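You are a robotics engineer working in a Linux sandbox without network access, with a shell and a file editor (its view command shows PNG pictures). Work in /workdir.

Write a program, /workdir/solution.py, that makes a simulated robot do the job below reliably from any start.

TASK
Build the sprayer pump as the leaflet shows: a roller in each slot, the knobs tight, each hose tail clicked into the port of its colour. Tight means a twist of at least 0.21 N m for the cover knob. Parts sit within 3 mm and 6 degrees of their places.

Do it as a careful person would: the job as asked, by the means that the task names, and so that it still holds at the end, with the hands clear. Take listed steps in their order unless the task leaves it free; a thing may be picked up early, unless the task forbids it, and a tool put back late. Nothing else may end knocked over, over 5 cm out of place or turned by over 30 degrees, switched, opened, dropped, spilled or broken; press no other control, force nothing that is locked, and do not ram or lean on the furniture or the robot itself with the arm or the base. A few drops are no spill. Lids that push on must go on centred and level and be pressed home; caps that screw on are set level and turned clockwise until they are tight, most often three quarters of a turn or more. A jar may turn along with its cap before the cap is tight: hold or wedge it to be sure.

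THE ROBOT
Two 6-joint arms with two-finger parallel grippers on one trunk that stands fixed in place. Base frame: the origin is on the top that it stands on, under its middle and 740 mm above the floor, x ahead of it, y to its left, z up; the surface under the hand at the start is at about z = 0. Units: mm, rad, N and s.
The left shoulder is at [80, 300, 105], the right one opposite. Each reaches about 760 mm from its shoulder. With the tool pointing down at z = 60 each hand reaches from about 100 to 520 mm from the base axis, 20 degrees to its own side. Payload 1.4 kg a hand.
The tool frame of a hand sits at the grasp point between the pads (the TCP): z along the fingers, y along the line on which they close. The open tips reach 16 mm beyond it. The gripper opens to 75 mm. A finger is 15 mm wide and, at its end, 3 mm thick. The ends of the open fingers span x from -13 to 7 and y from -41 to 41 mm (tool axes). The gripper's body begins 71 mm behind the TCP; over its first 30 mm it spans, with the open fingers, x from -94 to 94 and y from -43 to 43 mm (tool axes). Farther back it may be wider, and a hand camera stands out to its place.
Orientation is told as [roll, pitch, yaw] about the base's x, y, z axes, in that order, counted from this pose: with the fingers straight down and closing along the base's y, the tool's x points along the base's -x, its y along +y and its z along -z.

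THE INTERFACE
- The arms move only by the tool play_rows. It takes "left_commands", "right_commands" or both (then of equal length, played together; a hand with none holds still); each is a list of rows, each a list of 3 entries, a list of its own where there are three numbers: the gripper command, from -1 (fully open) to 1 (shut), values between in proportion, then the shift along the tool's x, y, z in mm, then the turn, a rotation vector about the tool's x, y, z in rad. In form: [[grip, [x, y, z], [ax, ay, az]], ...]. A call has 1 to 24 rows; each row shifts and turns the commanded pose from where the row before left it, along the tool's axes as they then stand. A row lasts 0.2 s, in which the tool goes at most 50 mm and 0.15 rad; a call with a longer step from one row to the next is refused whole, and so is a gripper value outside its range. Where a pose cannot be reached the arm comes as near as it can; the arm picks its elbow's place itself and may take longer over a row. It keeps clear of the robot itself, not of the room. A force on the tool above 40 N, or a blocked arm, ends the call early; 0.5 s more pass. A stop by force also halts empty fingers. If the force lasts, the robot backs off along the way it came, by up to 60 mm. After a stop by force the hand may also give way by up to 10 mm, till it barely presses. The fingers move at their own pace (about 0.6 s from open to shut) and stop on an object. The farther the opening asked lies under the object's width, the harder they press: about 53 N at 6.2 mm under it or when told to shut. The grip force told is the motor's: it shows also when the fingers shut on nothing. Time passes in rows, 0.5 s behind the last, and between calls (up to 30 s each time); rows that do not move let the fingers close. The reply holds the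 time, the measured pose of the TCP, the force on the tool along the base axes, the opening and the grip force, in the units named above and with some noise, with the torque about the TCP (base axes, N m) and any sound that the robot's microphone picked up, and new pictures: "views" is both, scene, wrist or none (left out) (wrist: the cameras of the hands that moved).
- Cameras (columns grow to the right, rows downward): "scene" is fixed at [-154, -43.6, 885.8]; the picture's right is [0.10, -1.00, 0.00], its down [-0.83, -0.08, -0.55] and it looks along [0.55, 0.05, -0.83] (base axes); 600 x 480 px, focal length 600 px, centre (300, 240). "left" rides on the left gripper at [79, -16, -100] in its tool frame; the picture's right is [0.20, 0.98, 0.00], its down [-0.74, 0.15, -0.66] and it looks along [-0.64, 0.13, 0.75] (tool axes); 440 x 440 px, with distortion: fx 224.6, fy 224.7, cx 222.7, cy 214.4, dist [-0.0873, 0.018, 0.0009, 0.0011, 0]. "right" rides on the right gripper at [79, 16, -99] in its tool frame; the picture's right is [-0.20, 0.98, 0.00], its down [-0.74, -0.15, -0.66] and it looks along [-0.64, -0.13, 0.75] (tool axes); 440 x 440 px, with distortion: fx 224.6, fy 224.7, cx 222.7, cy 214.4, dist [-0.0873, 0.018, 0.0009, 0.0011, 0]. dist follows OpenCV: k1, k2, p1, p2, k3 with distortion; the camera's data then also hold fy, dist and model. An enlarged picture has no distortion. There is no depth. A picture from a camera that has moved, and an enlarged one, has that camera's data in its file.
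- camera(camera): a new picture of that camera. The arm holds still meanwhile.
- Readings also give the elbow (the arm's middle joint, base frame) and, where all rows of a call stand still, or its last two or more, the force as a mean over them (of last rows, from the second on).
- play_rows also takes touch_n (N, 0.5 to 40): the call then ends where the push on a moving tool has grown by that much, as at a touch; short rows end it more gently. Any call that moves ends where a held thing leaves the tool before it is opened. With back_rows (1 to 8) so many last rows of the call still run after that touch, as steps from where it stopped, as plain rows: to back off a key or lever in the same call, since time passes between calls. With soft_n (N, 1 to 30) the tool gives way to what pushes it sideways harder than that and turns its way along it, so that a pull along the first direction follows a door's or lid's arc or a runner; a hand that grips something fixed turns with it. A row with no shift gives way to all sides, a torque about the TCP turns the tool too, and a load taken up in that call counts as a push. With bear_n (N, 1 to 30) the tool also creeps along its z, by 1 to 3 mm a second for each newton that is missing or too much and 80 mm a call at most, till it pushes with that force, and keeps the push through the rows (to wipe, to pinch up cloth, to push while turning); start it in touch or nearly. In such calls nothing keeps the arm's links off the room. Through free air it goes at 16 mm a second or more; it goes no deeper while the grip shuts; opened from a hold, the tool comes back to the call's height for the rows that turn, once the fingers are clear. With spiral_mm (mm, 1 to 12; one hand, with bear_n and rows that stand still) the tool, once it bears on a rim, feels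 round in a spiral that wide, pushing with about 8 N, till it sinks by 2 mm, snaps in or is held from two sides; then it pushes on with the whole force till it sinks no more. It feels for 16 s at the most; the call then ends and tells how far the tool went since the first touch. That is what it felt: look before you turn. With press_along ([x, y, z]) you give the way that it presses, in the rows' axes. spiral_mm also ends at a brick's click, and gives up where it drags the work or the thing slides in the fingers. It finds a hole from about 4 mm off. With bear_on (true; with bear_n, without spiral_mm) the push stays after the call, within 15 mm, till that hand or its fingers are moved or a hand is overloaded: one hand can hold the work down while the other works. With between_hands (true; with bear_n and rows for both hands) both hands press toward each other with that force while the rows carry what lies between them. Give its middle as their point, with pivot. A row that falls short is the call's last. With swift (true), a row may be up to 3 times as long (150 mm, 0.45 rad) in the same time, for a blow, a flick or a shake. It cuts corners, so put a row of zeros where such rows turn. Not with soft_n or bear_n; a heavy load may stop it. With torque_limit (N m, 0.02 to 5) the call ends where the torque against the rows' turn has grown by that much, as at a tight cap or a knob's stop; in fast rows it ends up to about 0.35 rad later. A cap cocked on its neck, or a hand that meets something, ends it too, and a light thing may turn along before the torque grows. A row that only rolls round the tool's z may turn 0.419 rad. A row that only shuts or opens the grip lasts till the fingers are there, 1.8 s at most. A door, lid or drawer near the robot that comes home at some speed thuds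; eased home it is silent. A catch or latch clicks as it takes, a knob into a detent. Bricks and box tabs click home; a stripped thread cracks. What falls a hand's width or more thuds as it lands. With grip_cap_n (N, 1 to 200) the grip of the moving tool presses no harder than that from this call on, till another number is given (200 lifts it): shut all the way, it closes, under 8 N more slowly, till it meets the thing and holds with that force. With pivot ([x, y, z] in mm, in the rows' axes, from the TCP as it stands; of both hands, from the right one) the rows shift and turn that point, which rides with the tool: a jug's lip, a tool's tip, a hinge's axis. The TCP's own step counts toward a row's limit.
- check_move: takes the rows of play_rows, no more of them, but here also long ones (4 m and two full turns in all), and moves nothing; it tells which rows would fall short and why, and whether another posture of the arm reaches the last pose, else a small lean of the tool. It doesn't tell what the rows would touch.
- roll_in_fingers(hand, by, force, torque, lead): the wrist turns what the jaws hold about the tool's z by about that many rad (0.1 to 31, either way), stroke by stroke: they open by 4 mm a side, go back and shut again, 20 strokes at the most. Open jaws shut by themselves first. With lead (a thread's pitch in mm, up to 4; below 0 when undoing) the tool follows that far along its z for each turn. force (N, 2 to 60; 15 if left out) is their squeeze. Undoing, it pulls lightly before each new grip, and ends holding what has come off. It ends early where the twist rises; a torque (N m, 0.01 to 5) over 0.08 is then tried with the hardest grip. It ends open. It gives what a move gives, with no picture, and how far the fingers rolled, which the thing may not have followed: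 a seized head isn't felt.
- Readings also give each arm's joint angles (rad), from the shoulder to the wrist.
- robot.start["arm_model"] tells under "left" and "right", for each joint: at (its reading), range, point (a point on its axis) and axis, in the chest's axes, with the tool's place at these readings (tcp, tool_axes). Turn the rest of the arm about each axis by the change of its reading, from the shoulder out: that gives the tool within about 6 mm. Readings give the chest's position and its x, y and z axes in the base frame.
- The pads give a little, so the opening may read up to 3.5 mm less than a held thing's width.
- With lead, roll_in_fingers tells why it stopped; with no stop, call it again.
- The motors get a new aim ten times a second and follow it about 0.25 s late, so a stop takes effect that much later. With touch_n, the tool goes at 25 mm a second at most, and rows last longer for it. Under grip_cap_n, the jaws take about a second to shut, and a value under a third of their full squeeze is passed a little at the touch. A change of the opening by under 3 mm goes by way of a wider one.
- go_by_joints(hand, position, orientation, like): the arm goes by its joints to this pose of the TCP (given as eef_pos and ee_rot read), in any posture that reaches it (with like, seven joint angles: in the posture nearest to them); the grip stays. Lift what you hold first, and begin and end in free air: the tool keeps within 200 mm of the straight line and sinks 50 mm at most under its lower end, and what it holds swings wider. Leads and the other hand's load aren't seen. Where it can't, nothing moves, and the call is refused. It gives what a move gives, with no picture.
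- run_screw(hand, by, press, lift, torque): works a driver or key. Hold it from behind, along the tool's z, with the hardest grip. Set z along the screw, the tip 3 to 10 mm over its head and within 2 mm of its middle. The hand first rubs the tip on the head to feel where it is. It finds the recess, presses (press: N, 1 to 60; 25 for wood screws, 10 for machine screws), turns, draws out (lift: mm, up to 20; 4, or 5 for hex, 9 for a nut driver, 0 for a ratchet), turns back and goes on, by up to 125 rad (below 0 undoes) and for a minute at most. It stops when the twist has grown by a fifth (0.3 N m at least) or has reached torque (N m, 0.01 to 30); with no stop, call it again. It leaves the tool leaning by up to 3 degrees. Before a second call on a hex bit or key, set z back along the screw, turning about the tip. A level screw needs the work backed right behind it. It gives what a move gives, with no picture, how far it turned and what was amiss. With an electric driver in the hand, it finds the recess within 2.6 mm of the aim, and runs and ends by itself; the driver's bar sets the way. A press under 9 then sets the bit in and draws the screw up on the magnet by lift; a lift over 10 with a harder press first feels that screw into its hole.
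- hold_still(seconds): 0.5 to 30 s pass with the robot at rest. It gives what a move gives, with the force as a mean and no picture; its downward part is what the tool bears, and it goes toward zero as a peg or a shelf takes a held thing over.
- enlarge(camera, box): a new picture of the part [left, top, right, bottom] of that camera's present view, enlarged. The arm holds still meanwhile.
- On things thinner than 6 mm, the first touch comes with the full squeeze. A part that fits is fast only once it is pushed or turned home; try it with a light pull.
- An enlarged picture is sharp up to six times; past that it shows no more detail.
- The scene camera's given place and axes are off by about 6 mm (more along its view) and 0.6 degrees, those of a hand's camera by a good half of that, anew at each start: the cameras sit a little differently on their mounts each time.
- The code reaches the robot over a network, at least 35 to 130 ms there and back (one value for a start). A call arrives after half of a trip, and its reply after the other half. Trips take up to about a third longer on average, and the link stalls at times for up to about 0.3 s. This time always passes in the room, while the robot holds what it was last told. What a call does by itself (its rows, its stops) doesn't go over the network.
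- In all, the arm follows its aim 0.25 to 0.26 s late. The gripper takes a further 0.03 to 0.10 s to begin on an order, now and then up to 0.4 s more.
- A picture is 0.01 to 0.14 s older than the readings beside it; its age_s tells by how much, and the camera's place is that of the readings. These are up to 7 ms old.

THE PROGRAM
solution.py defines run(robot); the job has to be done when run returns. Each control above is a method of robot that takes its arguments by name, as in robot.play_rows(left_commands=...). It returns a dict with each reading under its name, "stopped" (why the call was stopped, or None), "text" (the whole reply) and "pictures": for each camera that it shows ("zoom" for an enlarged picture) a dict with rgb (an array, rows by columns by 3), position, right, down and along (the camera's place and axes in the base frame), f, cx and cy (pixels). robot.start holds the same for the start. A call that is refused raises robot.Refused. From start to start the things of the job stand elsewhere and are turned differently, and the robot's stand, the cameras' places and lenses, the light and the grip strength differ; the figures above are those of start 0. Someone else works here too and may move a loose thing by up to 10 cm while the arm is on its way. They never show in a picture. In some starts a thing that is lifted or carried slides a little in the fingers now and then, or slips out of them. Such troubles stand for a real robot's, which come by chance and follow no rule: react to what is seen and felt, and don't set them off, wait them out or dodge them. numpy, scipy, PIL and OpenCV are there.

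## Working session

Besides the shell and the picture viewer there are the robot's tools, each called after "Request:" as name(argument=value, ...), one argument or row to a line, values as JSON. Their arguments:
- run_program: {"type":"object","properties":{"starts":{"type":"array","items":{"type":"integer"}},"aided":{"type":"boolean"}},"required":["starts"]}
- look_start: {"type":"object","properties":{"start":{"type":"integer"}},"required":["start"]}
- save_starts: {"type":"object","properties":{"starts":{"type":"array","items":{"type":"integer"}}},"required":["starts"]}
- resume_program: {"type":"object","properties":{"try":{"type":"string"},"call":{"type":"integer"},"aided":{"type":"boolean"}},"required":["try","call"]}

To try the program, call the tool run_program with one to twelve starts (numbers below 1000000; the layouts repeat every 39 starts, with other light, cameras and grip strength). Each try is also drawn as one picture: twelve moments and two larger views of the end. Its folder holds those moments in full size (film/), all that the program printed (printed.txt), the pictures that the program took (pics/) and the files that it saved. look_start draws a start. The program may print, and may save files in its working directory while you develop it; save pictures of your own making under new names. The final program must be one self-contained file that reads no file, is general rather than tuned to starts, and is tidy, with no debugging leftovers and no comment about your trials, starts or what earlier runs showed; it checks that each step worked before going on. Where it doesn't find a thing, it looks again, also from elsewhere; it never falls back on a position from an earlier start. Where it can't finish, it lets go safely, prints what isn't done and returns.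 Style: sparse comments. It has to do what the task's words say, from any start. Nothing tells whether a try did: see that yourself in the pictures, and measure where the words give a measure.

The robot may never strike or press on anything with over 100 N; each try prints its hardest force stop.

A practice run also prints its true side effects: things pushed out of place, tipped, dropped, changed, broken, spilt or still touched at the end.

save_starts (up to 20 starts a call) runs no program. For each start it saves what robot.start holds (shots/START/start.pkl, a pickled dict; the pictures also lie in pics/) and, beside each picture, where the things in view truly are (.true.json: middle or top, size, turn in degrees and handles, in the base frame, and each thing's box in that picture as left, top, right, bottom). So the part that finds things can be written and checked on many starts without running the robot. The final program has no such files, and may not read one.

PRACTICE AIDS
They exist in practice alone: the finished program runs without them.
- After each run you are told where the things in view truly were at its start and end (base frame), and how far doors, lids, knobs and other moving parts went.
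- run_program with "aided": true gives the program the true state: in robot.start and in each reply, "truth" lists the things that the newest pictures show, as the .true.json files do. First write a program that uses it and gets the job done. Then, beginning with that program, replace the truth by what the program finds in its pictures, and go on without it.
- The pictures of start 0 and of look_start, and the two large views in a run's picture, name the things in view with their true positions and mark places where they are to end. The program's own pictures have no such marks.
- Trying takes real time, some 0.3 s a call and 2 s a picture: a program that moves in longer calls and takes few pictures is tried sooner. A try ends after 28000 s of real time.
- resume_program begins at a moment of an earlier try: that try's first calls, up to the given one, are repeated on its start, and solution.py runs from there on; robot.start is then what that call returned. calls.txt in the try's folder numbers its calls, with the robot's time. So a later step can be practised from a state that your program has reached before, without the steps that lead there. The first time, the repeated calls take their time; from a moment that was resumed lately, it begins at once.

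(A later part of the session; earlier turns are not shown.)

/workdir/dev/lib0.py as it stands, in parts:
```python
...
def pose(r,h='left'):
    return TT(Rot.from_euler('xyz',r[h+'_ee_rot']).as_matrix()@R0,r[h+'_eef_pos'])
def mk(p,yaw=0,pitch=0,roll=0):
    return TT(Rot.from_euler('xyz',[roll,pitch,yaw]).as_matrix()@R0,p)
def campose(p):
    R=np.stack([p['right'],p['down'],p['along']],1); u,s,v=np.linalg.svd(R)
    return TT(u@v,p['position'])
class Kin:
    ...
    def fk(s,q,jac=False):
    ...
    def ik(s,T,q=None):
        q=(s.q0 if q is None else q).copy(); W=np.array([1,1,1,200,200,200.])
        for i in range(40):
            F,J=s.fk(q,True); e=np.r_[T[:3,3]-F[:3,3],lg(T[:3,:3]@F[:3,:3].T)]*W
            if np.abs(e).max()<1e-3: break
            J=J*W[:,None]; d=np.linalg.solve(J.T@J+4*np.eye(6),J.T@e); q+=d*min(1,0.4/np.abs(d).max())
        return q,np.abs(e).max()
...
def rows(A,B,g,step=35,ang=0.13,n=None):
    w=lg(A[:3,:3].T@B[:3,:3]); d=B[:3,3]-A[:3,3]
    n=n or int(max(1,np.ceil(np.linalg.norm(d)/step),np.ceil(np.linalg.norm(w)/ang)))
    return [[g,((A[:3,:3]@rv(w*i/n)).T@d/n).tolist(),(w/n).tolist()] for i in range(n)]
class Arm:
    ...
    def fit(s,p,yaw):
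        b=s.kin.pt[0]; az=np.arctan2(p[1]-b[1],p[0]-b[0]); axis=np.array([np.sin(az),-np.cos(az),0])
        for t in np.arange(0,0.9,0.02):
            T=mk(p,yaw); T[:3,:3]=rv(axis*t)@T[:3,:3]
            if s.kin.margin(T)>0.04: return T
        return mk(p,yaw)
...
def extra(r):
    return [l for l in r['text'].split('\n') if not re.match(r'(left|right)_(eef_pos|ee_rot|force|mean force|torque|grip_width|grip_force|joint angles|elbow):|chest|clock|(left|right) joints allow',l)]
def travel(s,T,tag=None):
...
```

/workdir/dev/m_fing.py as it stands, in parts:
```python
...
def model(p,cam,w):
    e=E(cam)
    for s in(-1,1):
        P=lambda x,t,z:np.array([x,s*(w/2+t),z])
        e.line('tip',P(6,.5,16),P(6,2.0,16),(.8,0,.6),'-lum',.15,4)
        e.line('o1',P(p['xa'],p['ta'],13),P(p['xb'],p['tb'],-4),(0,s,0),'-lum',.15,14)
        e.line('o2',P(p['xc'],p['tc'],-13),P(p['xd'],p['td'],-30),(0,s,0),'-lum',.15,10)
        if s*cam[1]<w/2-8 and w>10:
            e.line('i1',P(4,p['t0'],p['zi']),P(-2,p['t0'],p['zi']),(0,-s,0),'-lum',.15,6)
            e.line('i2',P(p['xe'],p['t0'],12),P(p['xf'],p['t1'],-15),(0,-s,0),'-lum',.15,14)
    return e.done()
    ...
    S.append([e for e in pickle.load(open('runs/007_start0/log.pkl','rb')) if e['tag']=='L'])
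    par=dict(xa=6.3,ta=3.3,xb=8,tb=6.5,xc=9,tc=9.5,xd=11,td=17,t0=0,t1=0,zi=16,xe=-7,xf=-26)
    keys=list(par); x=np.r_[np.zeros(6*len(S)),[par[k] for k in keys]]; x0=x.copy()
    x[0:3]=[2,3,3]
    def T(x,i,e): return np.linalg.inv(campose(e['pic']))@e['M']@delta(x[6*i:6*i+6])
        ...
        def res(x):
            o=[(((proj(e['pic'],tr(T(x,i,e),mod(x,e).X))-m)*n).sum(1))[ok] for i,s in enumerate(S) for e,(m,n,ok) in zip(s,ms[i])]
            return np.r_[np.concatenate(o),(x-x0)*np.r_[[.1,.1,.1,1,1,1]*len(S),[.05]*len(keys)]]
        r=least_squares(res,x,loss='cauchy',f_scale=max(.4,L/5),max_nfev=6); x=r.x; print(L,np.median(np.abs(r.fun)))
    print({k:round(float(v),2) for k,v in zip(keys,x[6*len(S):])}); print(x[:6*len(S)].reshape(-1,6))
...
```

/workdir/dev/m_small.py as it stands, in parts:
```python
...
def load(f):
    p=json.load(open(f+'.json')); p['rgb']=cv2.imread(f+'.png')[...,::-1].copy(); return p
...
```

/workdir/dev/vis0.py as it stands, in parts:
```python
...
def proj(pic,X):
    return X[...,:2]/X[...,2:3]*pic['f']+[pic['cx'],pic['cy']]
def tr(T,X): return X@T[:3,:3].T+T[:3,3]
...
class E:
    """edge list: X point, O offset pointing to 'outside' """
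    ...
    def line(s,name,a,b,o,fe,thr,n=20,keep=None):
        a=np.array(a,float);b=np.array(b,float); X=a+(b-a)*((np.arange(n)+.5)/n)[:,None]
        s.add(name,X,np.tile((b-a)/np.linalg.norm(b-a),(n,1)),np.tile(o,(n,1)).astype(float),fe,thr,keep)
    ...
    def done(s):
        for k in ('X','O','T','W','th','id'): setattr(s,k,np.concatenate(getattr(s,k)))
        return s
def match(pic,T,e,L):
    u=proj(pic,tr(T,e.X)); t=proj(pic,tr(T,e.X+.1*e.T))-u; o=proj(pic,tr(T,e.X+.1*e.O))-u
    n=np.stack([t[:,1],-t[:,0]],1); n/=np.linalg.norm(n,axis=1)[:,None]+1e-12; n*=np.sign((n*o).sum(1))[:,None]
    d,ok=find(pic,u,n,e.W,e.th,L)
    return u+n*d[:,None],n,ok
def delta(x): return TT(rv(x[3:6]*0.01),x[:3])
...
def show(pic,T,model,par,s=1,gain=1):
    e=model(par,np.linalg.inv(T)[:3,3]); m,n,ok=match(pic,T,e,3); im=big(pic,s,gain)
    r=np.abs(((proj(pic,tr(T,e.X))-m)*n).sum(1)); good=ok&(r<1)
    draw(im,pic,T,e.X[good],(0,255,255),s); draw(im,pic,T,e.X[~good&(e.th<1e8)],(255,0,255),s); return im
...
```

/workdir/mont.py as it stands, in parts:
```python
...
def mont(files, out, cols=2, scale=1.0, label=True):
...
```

View /workdir/tmp/a.png

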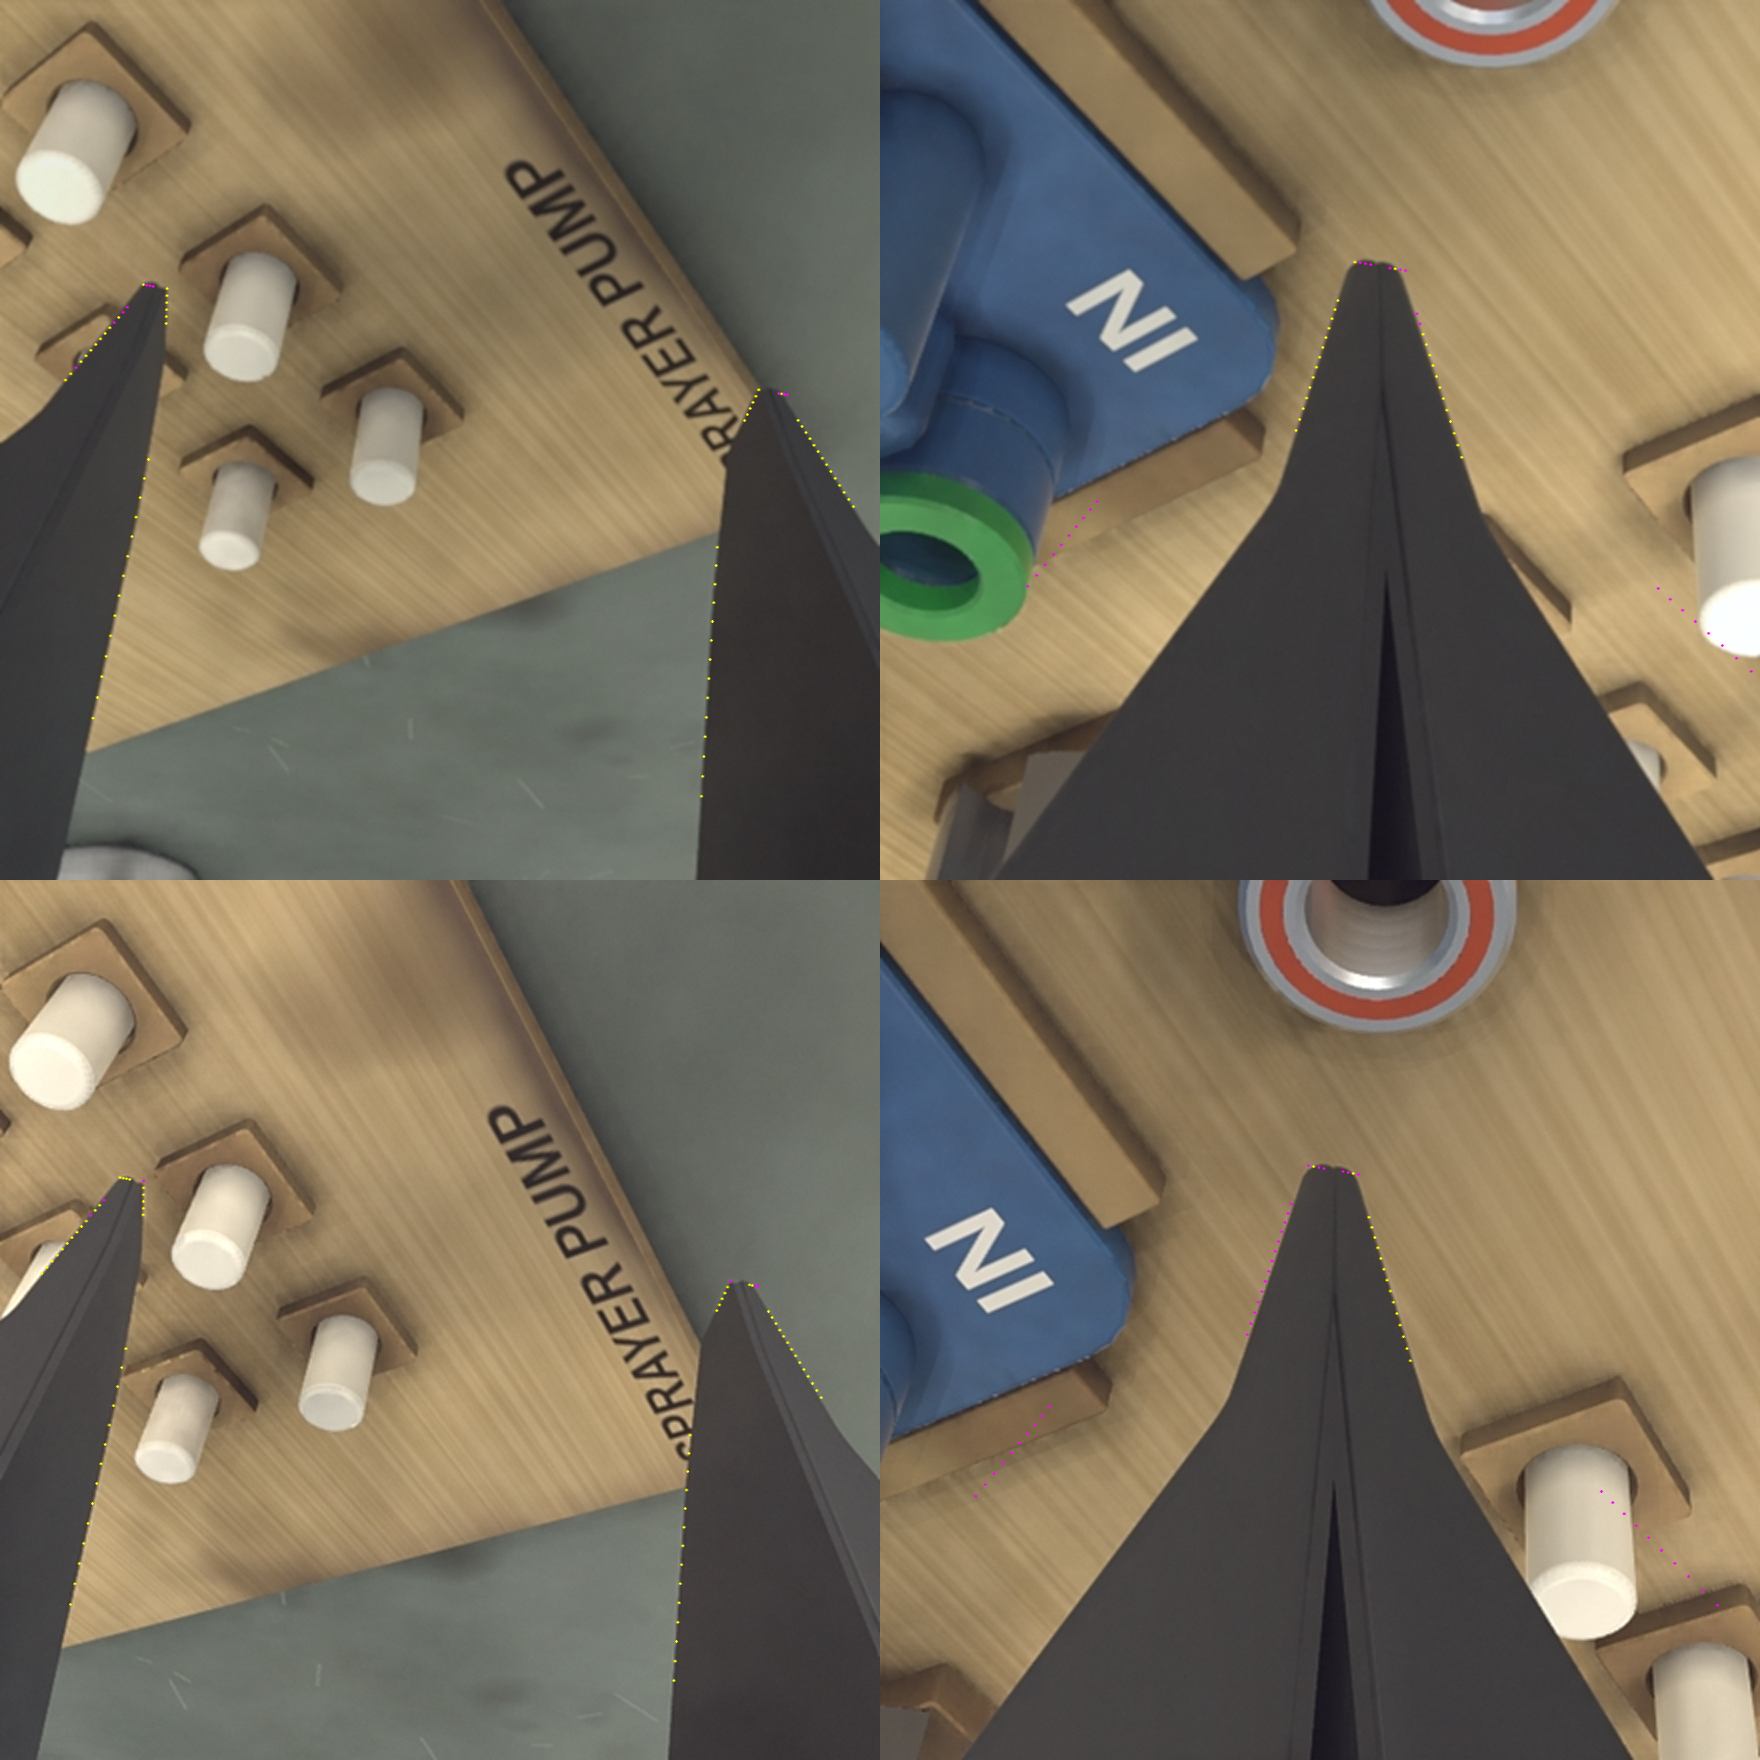

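```bash
cd /workdir; python3 - <<'E'
import re
s=open('dev/m_fing.py').read()
s=s.replace("par=dict(xa=6.3,ta=3.3,xb=8,tb=6.5,xc=9,tc=9.5,xd=11,td=17,t0=0,t1=0,zi=16,xe=-7,xf=-26)","par=dict(xa=6.3,ta=2.6,xb=7,tb=5,xc=8,tc=7.5,xd=9,td=13,t0=0,t1=0,zi=16,xe=-7,xf=-26)")
s=s.replace("P(p['xc'],p['tc'],-13),P(p['xd'],p['td'],-30)","P(p['xc'],p['tc'],-18),P(p['xd'],p['td'],-35)").replace("P(6,.5,16),P(6,2.0,16)","P(6,.3,16),P(6,1.5,16)")
s=s.replace("x[0:3]=[2,3,3]","x[0:3]=[3,3,2]; x[6:9]=x[12:15]=x[18:21]=x[24:27]=[1,0,1]").replace("[.1,.1,.1,1,1,1]*len(S)","[.1,.1,.1,max(1,L*5-20),max(1,L*5-20),max(1,L*5-20)]*len(S)")
s=s.replace("x=r.x; print(L,np.median(np.abs(r.fun)))","x=r.x; print(L,np.median(np.abs(r.fun)),x[:6])")
open('dev/m_fing.py','w').write(s)
E
python3 dev/m_fing.py
```

```text
20 2.091544797139462 [ 0.92  2.39  0.57 -0.   -0.   -0.01]
15 0.9479163380639862 [-2.14  1.87  1.3  -0.02  0.   -0.06]
10 0.8276886301624331 [ 1.73  1.86 -4.96 -0.76  0.02 -1.21]
8 0.7009019172589794 [  5.66   1.72 -10.72  -1.3    0.05  -1.68]
5 0.6792580213592139 [ 2.75  1.83 -6.53 -1.43  0.24 -1.73]
4 0.625483379590003 [ 2.18  1.85 -5.44 -1.6   0.17 -1.63]
3 0.6066171517285743 [ 1.16  1.9  -3.83 -1.59  0.05 -1.59]
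3 0.631285647991428 [ 0.96  1.88 -3.44 -1.45  0.08 -1.71]
{'xa': 6.15, 'ta': 2.34, 'xb': 6.57, 'tb': 5.12, 'xc': 7.85, 'tc': 8.44, 'xd': 8.88, 'td': 14.98, 't0': -0.36, 't1': 0.63, 'zi': 17.19, 'xe': -11.64, 'xf': -34.43}
[[ 0.96  1.88 -3.44 -1.45  0.08 -1.71]
 [-1.49 -0.74 -3.47 -0.98  0.67 -1.01]
 [-1.83 -1.24 -2.49 -1.42 -0.52 -0.63]
 [ 1.24 -1.09 -5.96 -1.04  0.11 -0.68]
 [ 0.4  -1.1  -5.14 -1.04 -0.54 -1.27]]
```

View /workdir/tmp/a.png

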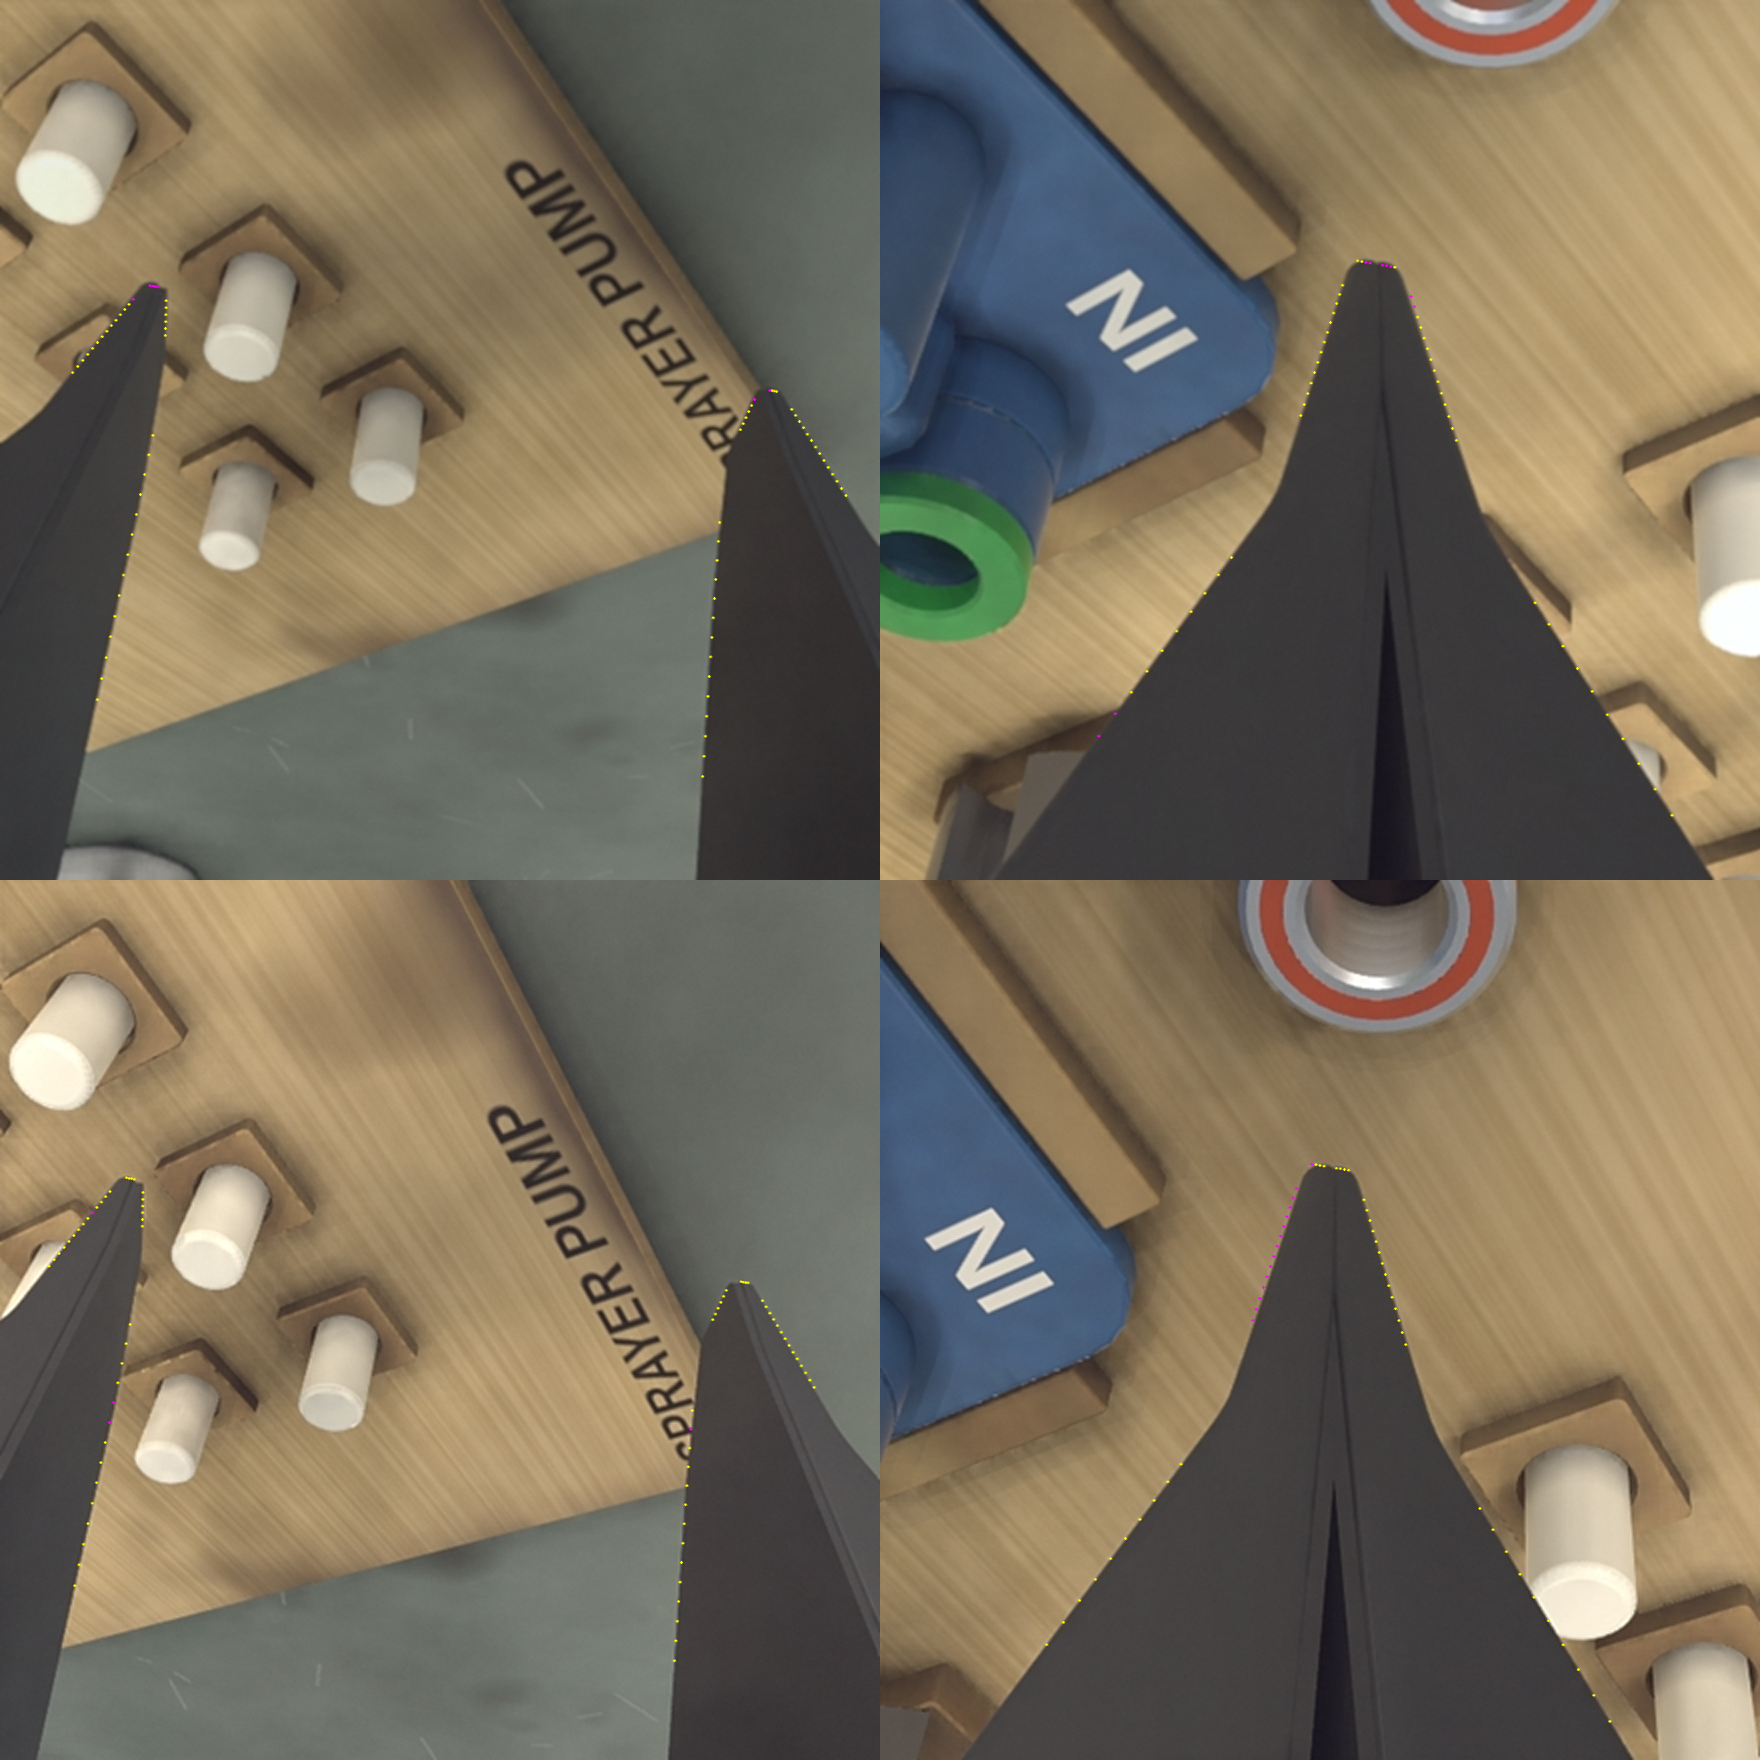

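```bash
cd /workdir; cat > dev/m_fing.py <<'E'
import sys; sys.path.insert(0,'/workdir/dev'); sys.path.insert(0,'/workdir')
from vis0 import *; from mont import mont
np.set_printoptions(suppress=True,precision=2,linewidth=200)
def model(p,cam,w):
    e=E(cam)
    for s in(-1,1):
        P=lambda x,t,z:np.array([x,s*(w/2+t),z+s*p['dz']])
        e.line('tip',P(6,.5,16),P(6,1.5,16),(.8,0,.6),'-lum',.15,4)
        e.line('o1',P(p['xa'],p['ta'],13),P(p['xb'],p['tb'],-4),(0,s,0),'-lum',.15,14)
        e.line('o2',P(p['xc'],p['tc'],-18),P(p['xd'],p['td'],-35),(0,s,0),'-lum',.15,10)
        if s*cam[1]<w/2-8 and w>10:
            e.line('i1',P(4,p['t0'],p['zi']),P(-2,p['t0'],p['zj']),(0,-s,0),'-lum',.15,6)
            e.line('i2',P(p['xe'],p['t1'],12),P(p['xf'],p['t2'],-15),(0,-s,0),'-lum',.15,14)
    return e.done()
if __name__=='__main__':
    S=[[e for e in pickle.load(open(f'runs/006_start{s}/log.pkl','rb')) if e['tag']=='fing'] for s in (1,2,3,4)]
    S.append([e for e in pickle.load(open('runs/007_start0/log.pkl','rb')) if e['tag']=='L'][:6])
    par=dict(xa=6.3,ta=2.6,xb=7,tb=5,xc=8,tc=7.5,xd=9,td=13,t0=0,t1=0,t2=0,zi=16,zj=16,xe=-7,xf=-26,dz=0)
    n=0
    for s in S:
        for e in s: e['k']=n; n+=1; e['T']=np.linalg.inv(campose(e['pic']))@e['M']
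    keys=list(par); N=6*len(S); x=np.r_[np.zeros(N),[par[k] for k in keys],np.zeros(n)]; x0=x.copy(); K=N+len(keys)
    x[0:3]=[3,3,2]; x[6:9]=x[12:15]=x[18:21]=x[24:27]=[1,0,1]
    def T(x,i,e): return e['T']@delta(x[6*i:6*i+6])
    def W(x,e): return e['r']['left_grip_width']+x[K+e['k']]
    def mod(x,e): return model(dict(zip(keys,x[N:K])),np.array([79,-16,-100.]),W(x,e))
    for L in(20,12,8,5,4,3):
        ms=[[match(e['pic'],T(x,i,e),mod(x,e),L) for e in s] for i,s in enumerate(S)]
        def res(x):
            o=[(((proj(e['pic'],tr(T(x,i,e),mod(x,e).X))-m)*n).sum(1))[ok] for i,s in enumerate(S) for e,(m,n,ok) in zip(s,ms[i])]
            return np.r_[np.concatenate(o),(x-x0)*np.r_[[.1,.1,.1,max(.5,L*5-20),max(.5,L*5-20),max(.5,L*5-20)]*len(S),[.05]*len(keys),[(.1 if e['r']['left_grip_width']<1 else 2) for s in S for e in s]]]
        r=least_squares(res,x,loss='cauchy',f_scale=max(.4,L/5),max_nfev=6); x=r.x; print(L,np.median(np.abs(r.fun)),x[:6])
    print({k:round(float(v),2) for k,v in zip(keys,x[N:K])}); print(x[:N].reshape(-1,6))
    for s in S: print([(e['r']['left_grip_width'],round(W(x,e),2)) for e in s])
    par=dict(zip(keys,x[N:K]))
    mont([show(e['pic'],T(x,i,e),lambda p,c:model(p,c,W(x,e)),par,2) for i,s in enumerate(S[:2]) for e in (s[0],s[4])],'tmp/a.png',2)
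E
python3 dev/m_fing.py
```

```text
Traceback (most recent call last):
  File "/workdir/dev/m_fing.py", line 32, in <module>
    r=least_squares(res,x,loss='cauchy',f_scale=max(.4,L/5),max_nfev=6); x=r.x; print(L,np.median(np.abs(r.fun)),x[:6])
  File "/workdir/dev/m_fing.py", line 30, in res
    o=[(((proj(e['pic'],tr(T(x,i,e),mod(x,e).X))-m)*n).sum(1))[ok] for i,s in enumerate(S) for e,(m,n,ok) in zip(s,ms[i])]
          ~~~~~~~~~~~~~~~~~~~~~~~~~~~~~~~~~~~~~~^~
ValueError: operands could not be broadcast together with shapes (76,2) (96,2) 
```

```bash
cd /workdir; sed -i 's/if s\*cam\[1\]<w\/2-8 and w>10:/if s*cam[1]<w\/2-6 and w>10:/' dev/m_fing.py; python3 dev/m_fing.py
```

```text
Traceback (most recent call last):
  File "/workdir/dev/m_fing.py", line 32, in <module>
    r=least_squares(res,x,loss='cauchy',f_scale=max(.4,L/5),max_nfev=6); x=r.x; print(L,np.median(np.abs(r.fun)),x[:6])
  File "/workdir/dev/m_fing.py", line 30, in res
    o=[(((proj(e['pic'],tr(T(x,i,e),mod(x,e).X))-m)*n).sum(1))[ok] for i,s in enumerate(S) for e,(m,n,ok) in zip(s,ms[i])]
          ~~~~~~~~~~~~~~~~~~~~~~~~~~~~~~~~~~~~~~^~
ValueError: operands could not be broadcast together with shapes (96,2) (76,2) 
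```

```bash
cd /workdir; python3 - <<'E'
s=open('dev/m_fing.py').read()
s=s.replace("def model(p,cam,w):","def model(p,cam,w,w0=None):").replace("if s*cam[1]<w/2-6 and w>10:","if s*cam[1]<w0/2-6 and w0>10:").replace("np.array([79,-16,-100.]),W(x,e))","np.array([79,-16,-100.]),W(x,e),e['r']['left_grip_width'])").replace("model(p,c,W(x,e))","model(p,c,W(x,e),e['r']['left_grip_width'])")
open('dev/m_fing.py','w').write(s)
E
python3 dev/m_fing.py
```

```text
20 1.687565561764534 [ 1.96  2.1   1.71 -0.01  0.01  0.01]
12 0.7305247415136049 [ 1.33  1.98  1.28 -0.02  0.01 -0.04]
8 0.4219483178790018 [-0.61  3.15  3.64 -0.03  0.01 -0.8 ]
5 0.3289750106714231 [-0.87  2.26  3.84 -0.02  0.05 -1.01]
4 0.3159450053664399 [ 0.7   2.42  1.62  0.05  0.42 -1.04]
3 0.2777991972820182 [ 0.45  2.38  1.98 -0.09  0.34 -1.07]
{'xa': 4.87, 'ta': 2.79, 'xb': 4.86, 'tb': 5.85, 'xc': 5.15, 'tc': 9.07, 'xd': 5.18, 'td': 16.22, 't0': 0.08, 't1': -0.18, 't2': 0.98, 'zi': 13.58, 'zj': 13.43, 'xe': -7.69, 'xf': -32.8, 'dz': -0.15}
[[ 0.45  2.38  1.98 -0.09  0.34 -1.07]
 [-1.91 -0.27  1.73 -0.11  1.66 -0.26]
 [-2.58 -0.78  3.03 -0.05 -0.45 -0.22]
 [ 0.89 -0.63 -0.55  0.17  0.01 -0.06]
 [ 0.19 -0.78 -0.13  0.2  -0.68 -0.76]]
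[(74.7, np.float64(74.95)), (49.0, np.float64(48.82)), (23.2, np.float64(22.92)), (0.0, np.float64(-2.44)), (0.0, np.float64(-1.99))]
[(75.1, np.float64(75.19)), (49.0, np.float64(49.04)), (23.0, np.float64(22.93)), (0.0, np.float64(-1.74)), (0.0, np.float64(-2.06))]
[(74.8, np.float64(75.1)), (49.0, np.float64(48.87)), (23.0, np.float64(22.92)), (0.0, np.float64(-2.07)), (0.0, np.float64(-1.95))]
[(75.0, np.float64(75.15)), (49.2, np.float64(49.07)), (23.3, np.float64(23.44)), (0.0, np.float64(-2.39)), (0.0, np.float64(-2.29))]
[(75.0, np.float64(75.19)), (38.1, np.float64(39.14)), (0.0, np.float64(-1.37)), (75.0, np.float64(74.89)), (38.0, np.float64(37.91)), (0.0, np.float64(-2.19))]
```

```bash
cd /workdir; cat > dev/v3.py <<'E'
import sys; sys.path.insert(0,'/workdir/dev'); sys.path.insert(0,'/workdir')
from vis0 import *; from mont import mont
np.set_printoptions(suppress=True,precision=6,linewidth=200)
log=pickle.load(open('runs/006_start1/log.pkl','rb'))
st=pickle.load(open('shots/1/start.pkl','rb'))
for e in log[:2]:
    print({k:v for k,v in e['pic'].items() if k!='rgb'}); print(np.linalg.inv(e['M'])@campose(e['pic']))
print({k:v for k,v in st['pictures']['left'].items() if k!='rgb'}); print(np.linalg.inv(pose(st))@campose(st['pictures']['left']))
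print({k:v for k,v in st['pictures']['scene'].items() if k!='rgb'})
print(st['arm_model']['left'])
ims=[]
for s in range(20):
    st=pickle.load(open(f'shots/{s}/start.pkl','rb'))
    ims.append(cv2.resize(st['pictures']['scene']['rgb'][...,::-1],(400,320)))
mont(ims,'tmp/a.png',5)
mont([cv2.resize(pickle.load(open(f'shots/{s}/start.pkl','rb'))['pictures'][h]['rgb'][...,::-1],(330,330)) for h in('left','right') for s in(0,1,2,5,8)],'tmp/b.png',5)
E
python3 dev/v3.py
```

```text
{'position': array([267.7, 100.5, 228.6]), 'right': array([ 0.4669,  0.8842, -0.012 ]), 'down': array([ 0.6551, -0.3369,  0.6763]), 'along': array([ 0.594 , -0.3236, -0.7366]), 'f': 372.4, 'cx': 226.7, 'cy': 295.7, 'age_s': 0.044}
[[  0.202959  -0.73832   -0.643188  79.133611]
 [  0.979187   0.152632   0.133776 -16.159621]
 [ -0.000598  -0.656953   0.753932 -99.443794]
 [  0.         0.         0.         1.      ]]
{'position': array([285.8,  85.4, 232.2]), 'right': array([ 0.4719,  0.8811, -0.0291]), 'down': array([ 0.6122, -0.3037,  0.73  ]), 'along': array([ 0.6344, -0.3624, -0.6827]), 'f': 330.3, 'cx': 207.8, 'cy': 351.0, 'age_s': 0.046}
[[  0.202785  -0.738362  -0.643195  79.563273]
 [  0.979223   0.152185   0.134026 -16.181896]
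 [ -0.001075  -0.657009   0.753882 -99.535782]
 [  0.         0.         0.         1.      ]]
{'position': array([319.7, 280.5, 230.2]), 'right': array([-0.2105,  0.9775, -0.0114]), 'down': array([0.7305, 0.165 , 0.6627]), 'along': array([ 0.6497,  0.1311, -0.7488]), 'f': 224.6, 'cx': 222.7, 'cy': 214.4, 'fy': 224.7, 'dist': array([-0.0873,  0.018 ,  0.0009,  0.0011,  0.    ]), 'model': 'radial', 'age_s': 0.049}
[[  0.203724  -0.738211  -0.643071  79.313335]
 [  0.979027   0.15268    0.134885 -16.437244]
 [ -0.00139   -0.657064   0.753834 -99.823353]
 [  0.         0.         0.         1.      ]]
{'position': array([-956.4, -202.9, 1109.5]), 'right': array([ 0.2484, -0.9687,  0.    ]), 'down': array([-0.5847, -0.15  , -0.7973]), 'along': array([ 0.7723,  0.1981, -0.6036]), 'f': 659.4, 'cx': 300.0, 'cy': 240.0, 'age_s': 0.029}
{'at': [0.00436, 0.43284, 0.0, 1.27077, 1.42803, 1.5612, 0.01152], 'range': [[-2.58309, 3.01942], [-1.53589, 2.05949], [0.0, 0.0], [0.03491, 3.05433], [-1.53589, 1.53589], [0.03491, 3.10669], [-2.05949, 2.05949]], 'point': [[60.0, 300.0, -40.9], [80.0, 299.9, 0.0], [80.0, 299.9, 0.0], [190.7, 299.4, 239.7], [441.5, 298.3, 266.7], [481.7, 298.1, 193.1], [442.6, 298.0, 157.4]], 'axis': [[0.0, 0.0, -1.0], [0.0044, 1.0, 0.0], [0.0, 0.0, 0.0], [0.0044, 1.0, 0.0], [0.0044, 1.0, 0.0], [0.9999, -0.0044, 0.0098], [-0.0098, 0.0096, 0.9999]], 'slides': [False, False, False, False, False, False, False], 'tcp': [399.9, 296.4, 26.0], 'tool_axes': [[-0.9999, -0.0071, -0.0097], [-0.007, 0.9999, -0.0097], [0.0098, -0.0096, -0.9999]]}
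```

View /workdir/tmp/a.png

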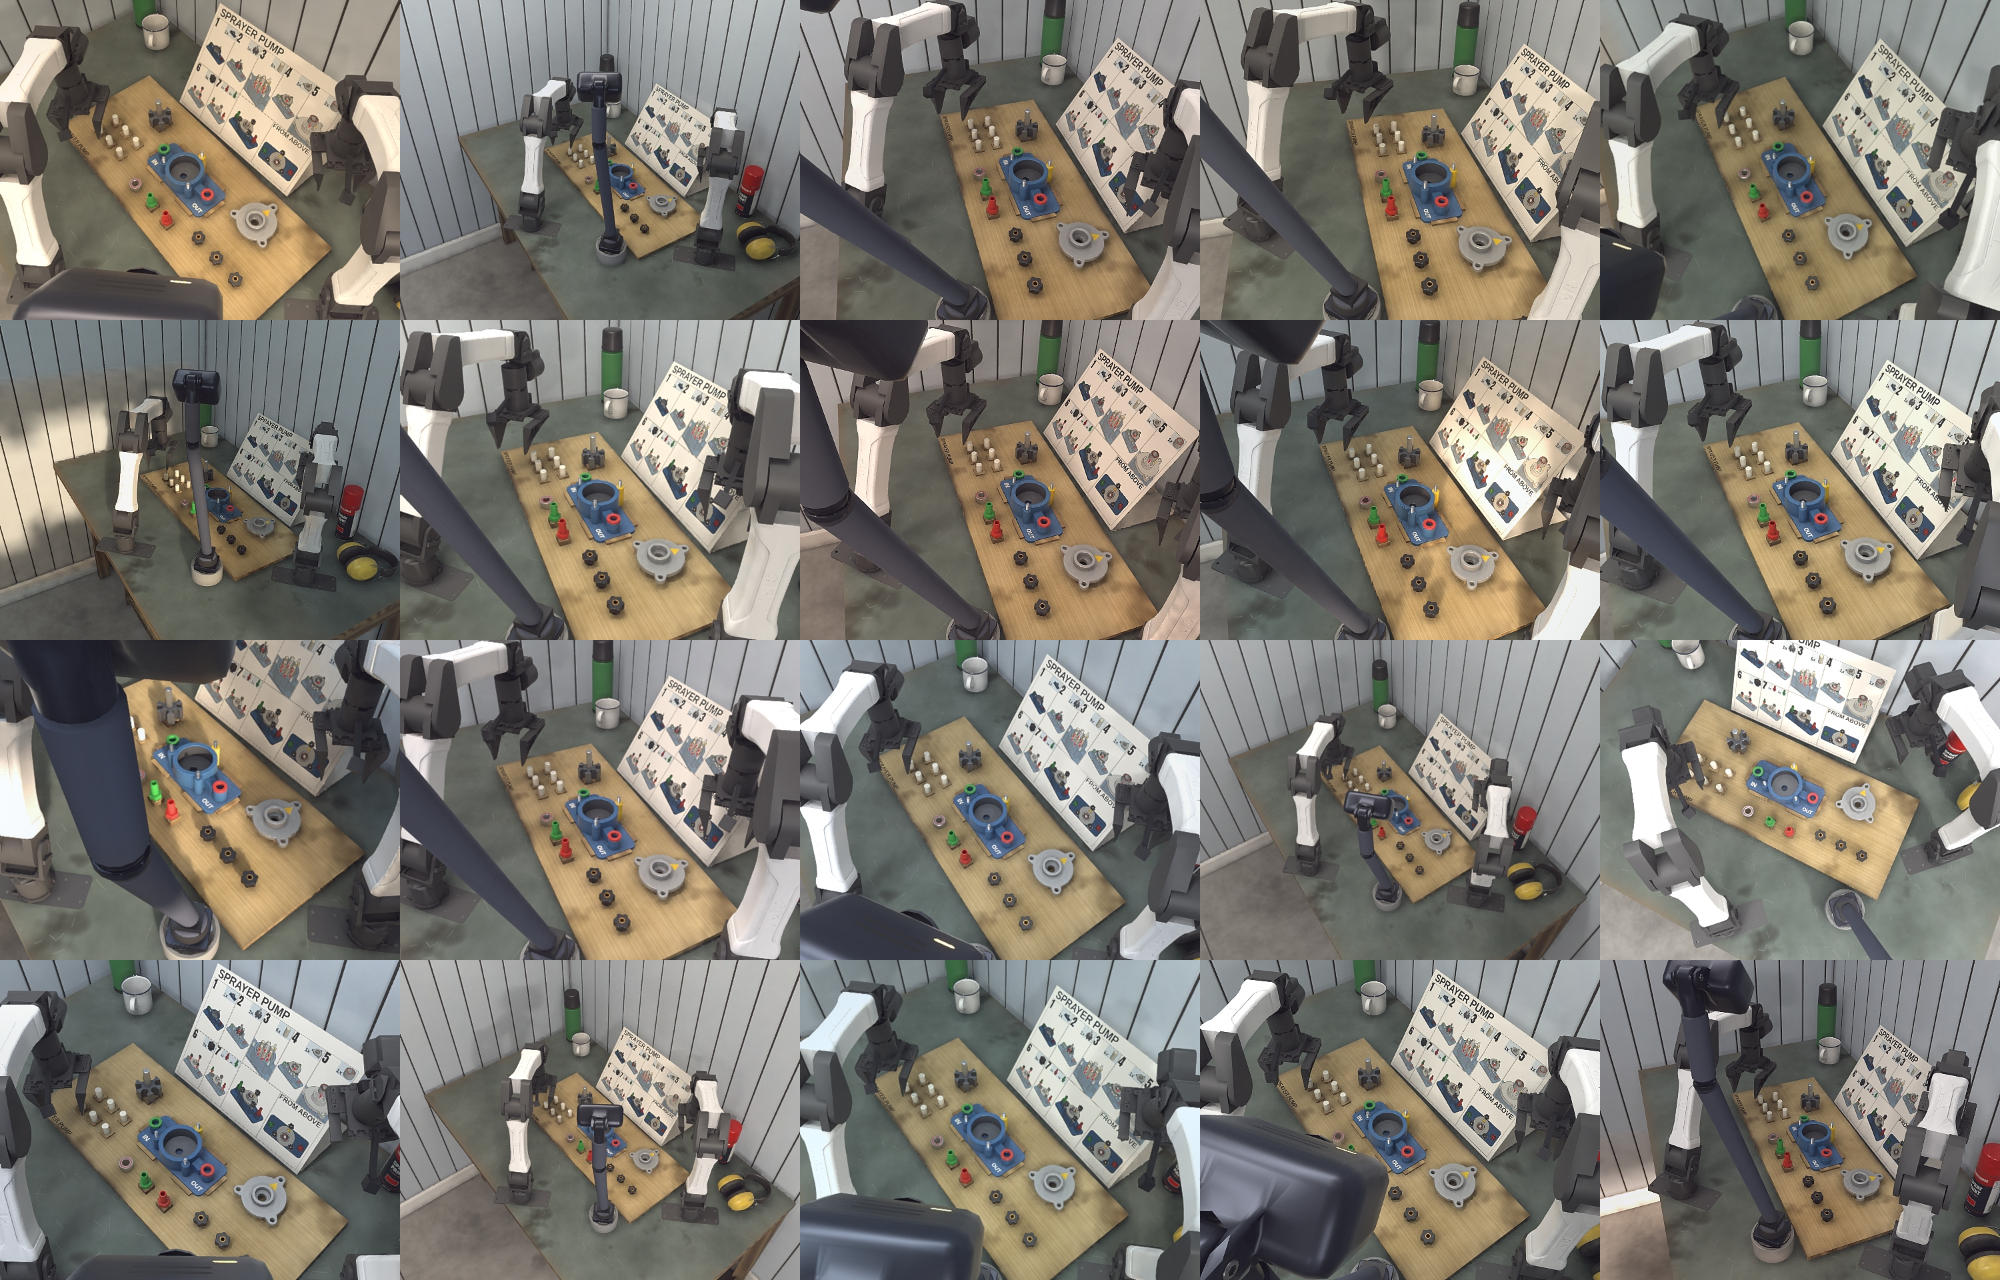

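View /workdir/tmp/b.png

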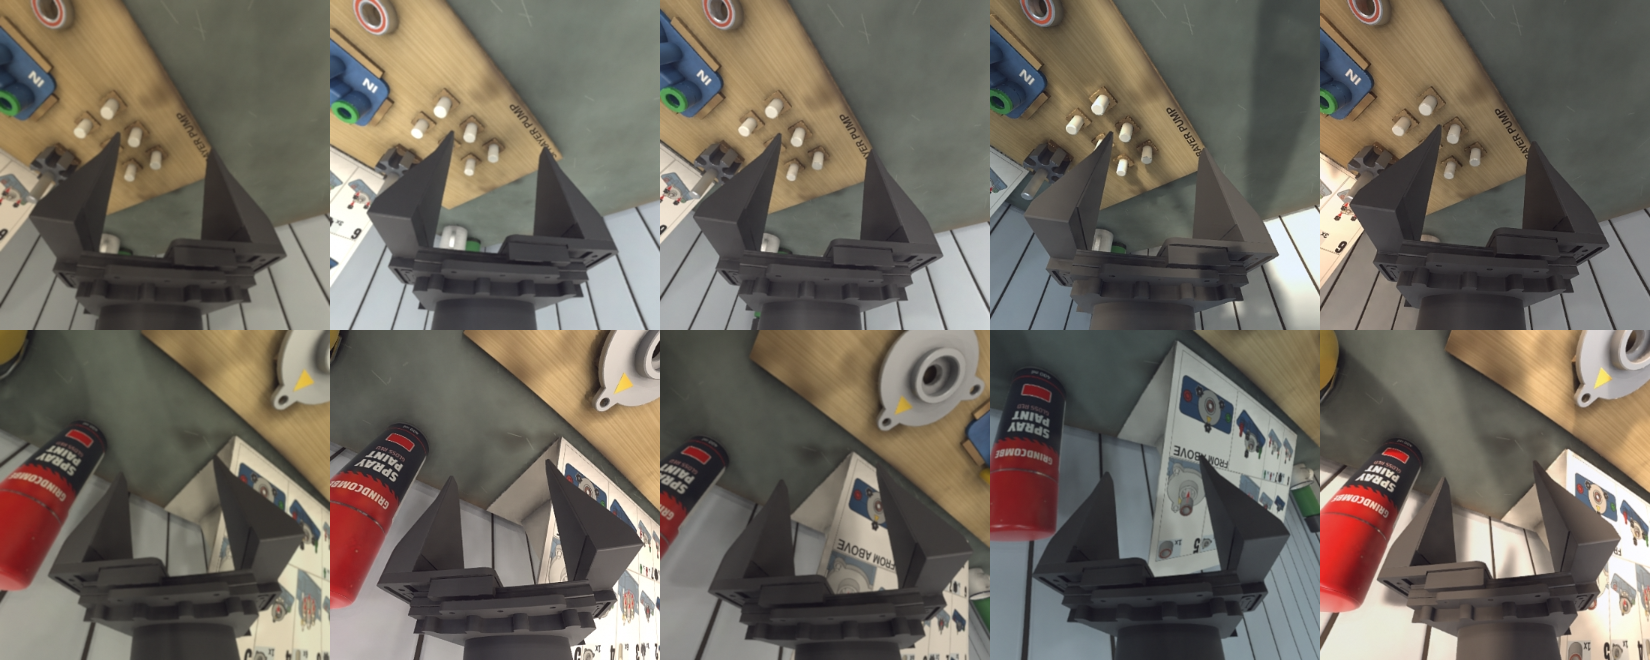

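```bash
cd /workdir; cat > solution.py <<'E'
import sys; sys.path.insert(0,'/workdir/dev')
from lib0 import *
def run(robot):
    np.set_printoptions(suppress=True,precision=2,linewidth=200)
    L=Arm(robot,'left'); K=L.kin; out=[]
    L.travel(L.fit([400,200,160],-0.3))
    L.travel(mk([362,48,135],-0.7,-0.26),'L')
    q0=K.ik(L.C)[0]
    def go(qs,tag):
        R=[]
        for q in qs:
            B=K.fk(q); R+=rows(L.C,B,-1,n=1); L.C=B
        L.r=robot.play_rows(left_commands=R)
        if extra(L.r): print(extra(L.r))
        out.append((tag,qs[-1]-q0,K.ik(L.M,q0)[0]-q0,L.r['left_force'],L.r['left_torque'],L.r['clock']))
    a=np.array([1,1.5,1.5,3,3,4])*1e-3
    for k in list(range(1,9))+list(range(7,-9,-1))+list(range(-7,9)): go([q0+a*k],'tri')
    for i in range(3):
        L.r=robot.hold_still(seconds=2); out.append(('hold',a*8,K.ik(L.M,q0)[0]-q0,L.r.get('left_force'),L.r.get('left_torque'),L.r['clock']))
    rng=np.random.default_rng(0)
    for i in range(10):
        d=a*rng.uniform(-10,10,6); go([q0+d],'jump')
    for i in range(8):
        d=a*rng.uniform(-10,10,6); go([q0+d+a*s*m for m in(8,7,6,5,4,3,2,1) for s in (1,-1)]+[q0+d],'dither')
    pickle.dump(out,open('log.pkl','wb'))
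E
```

```text
(no output)
```

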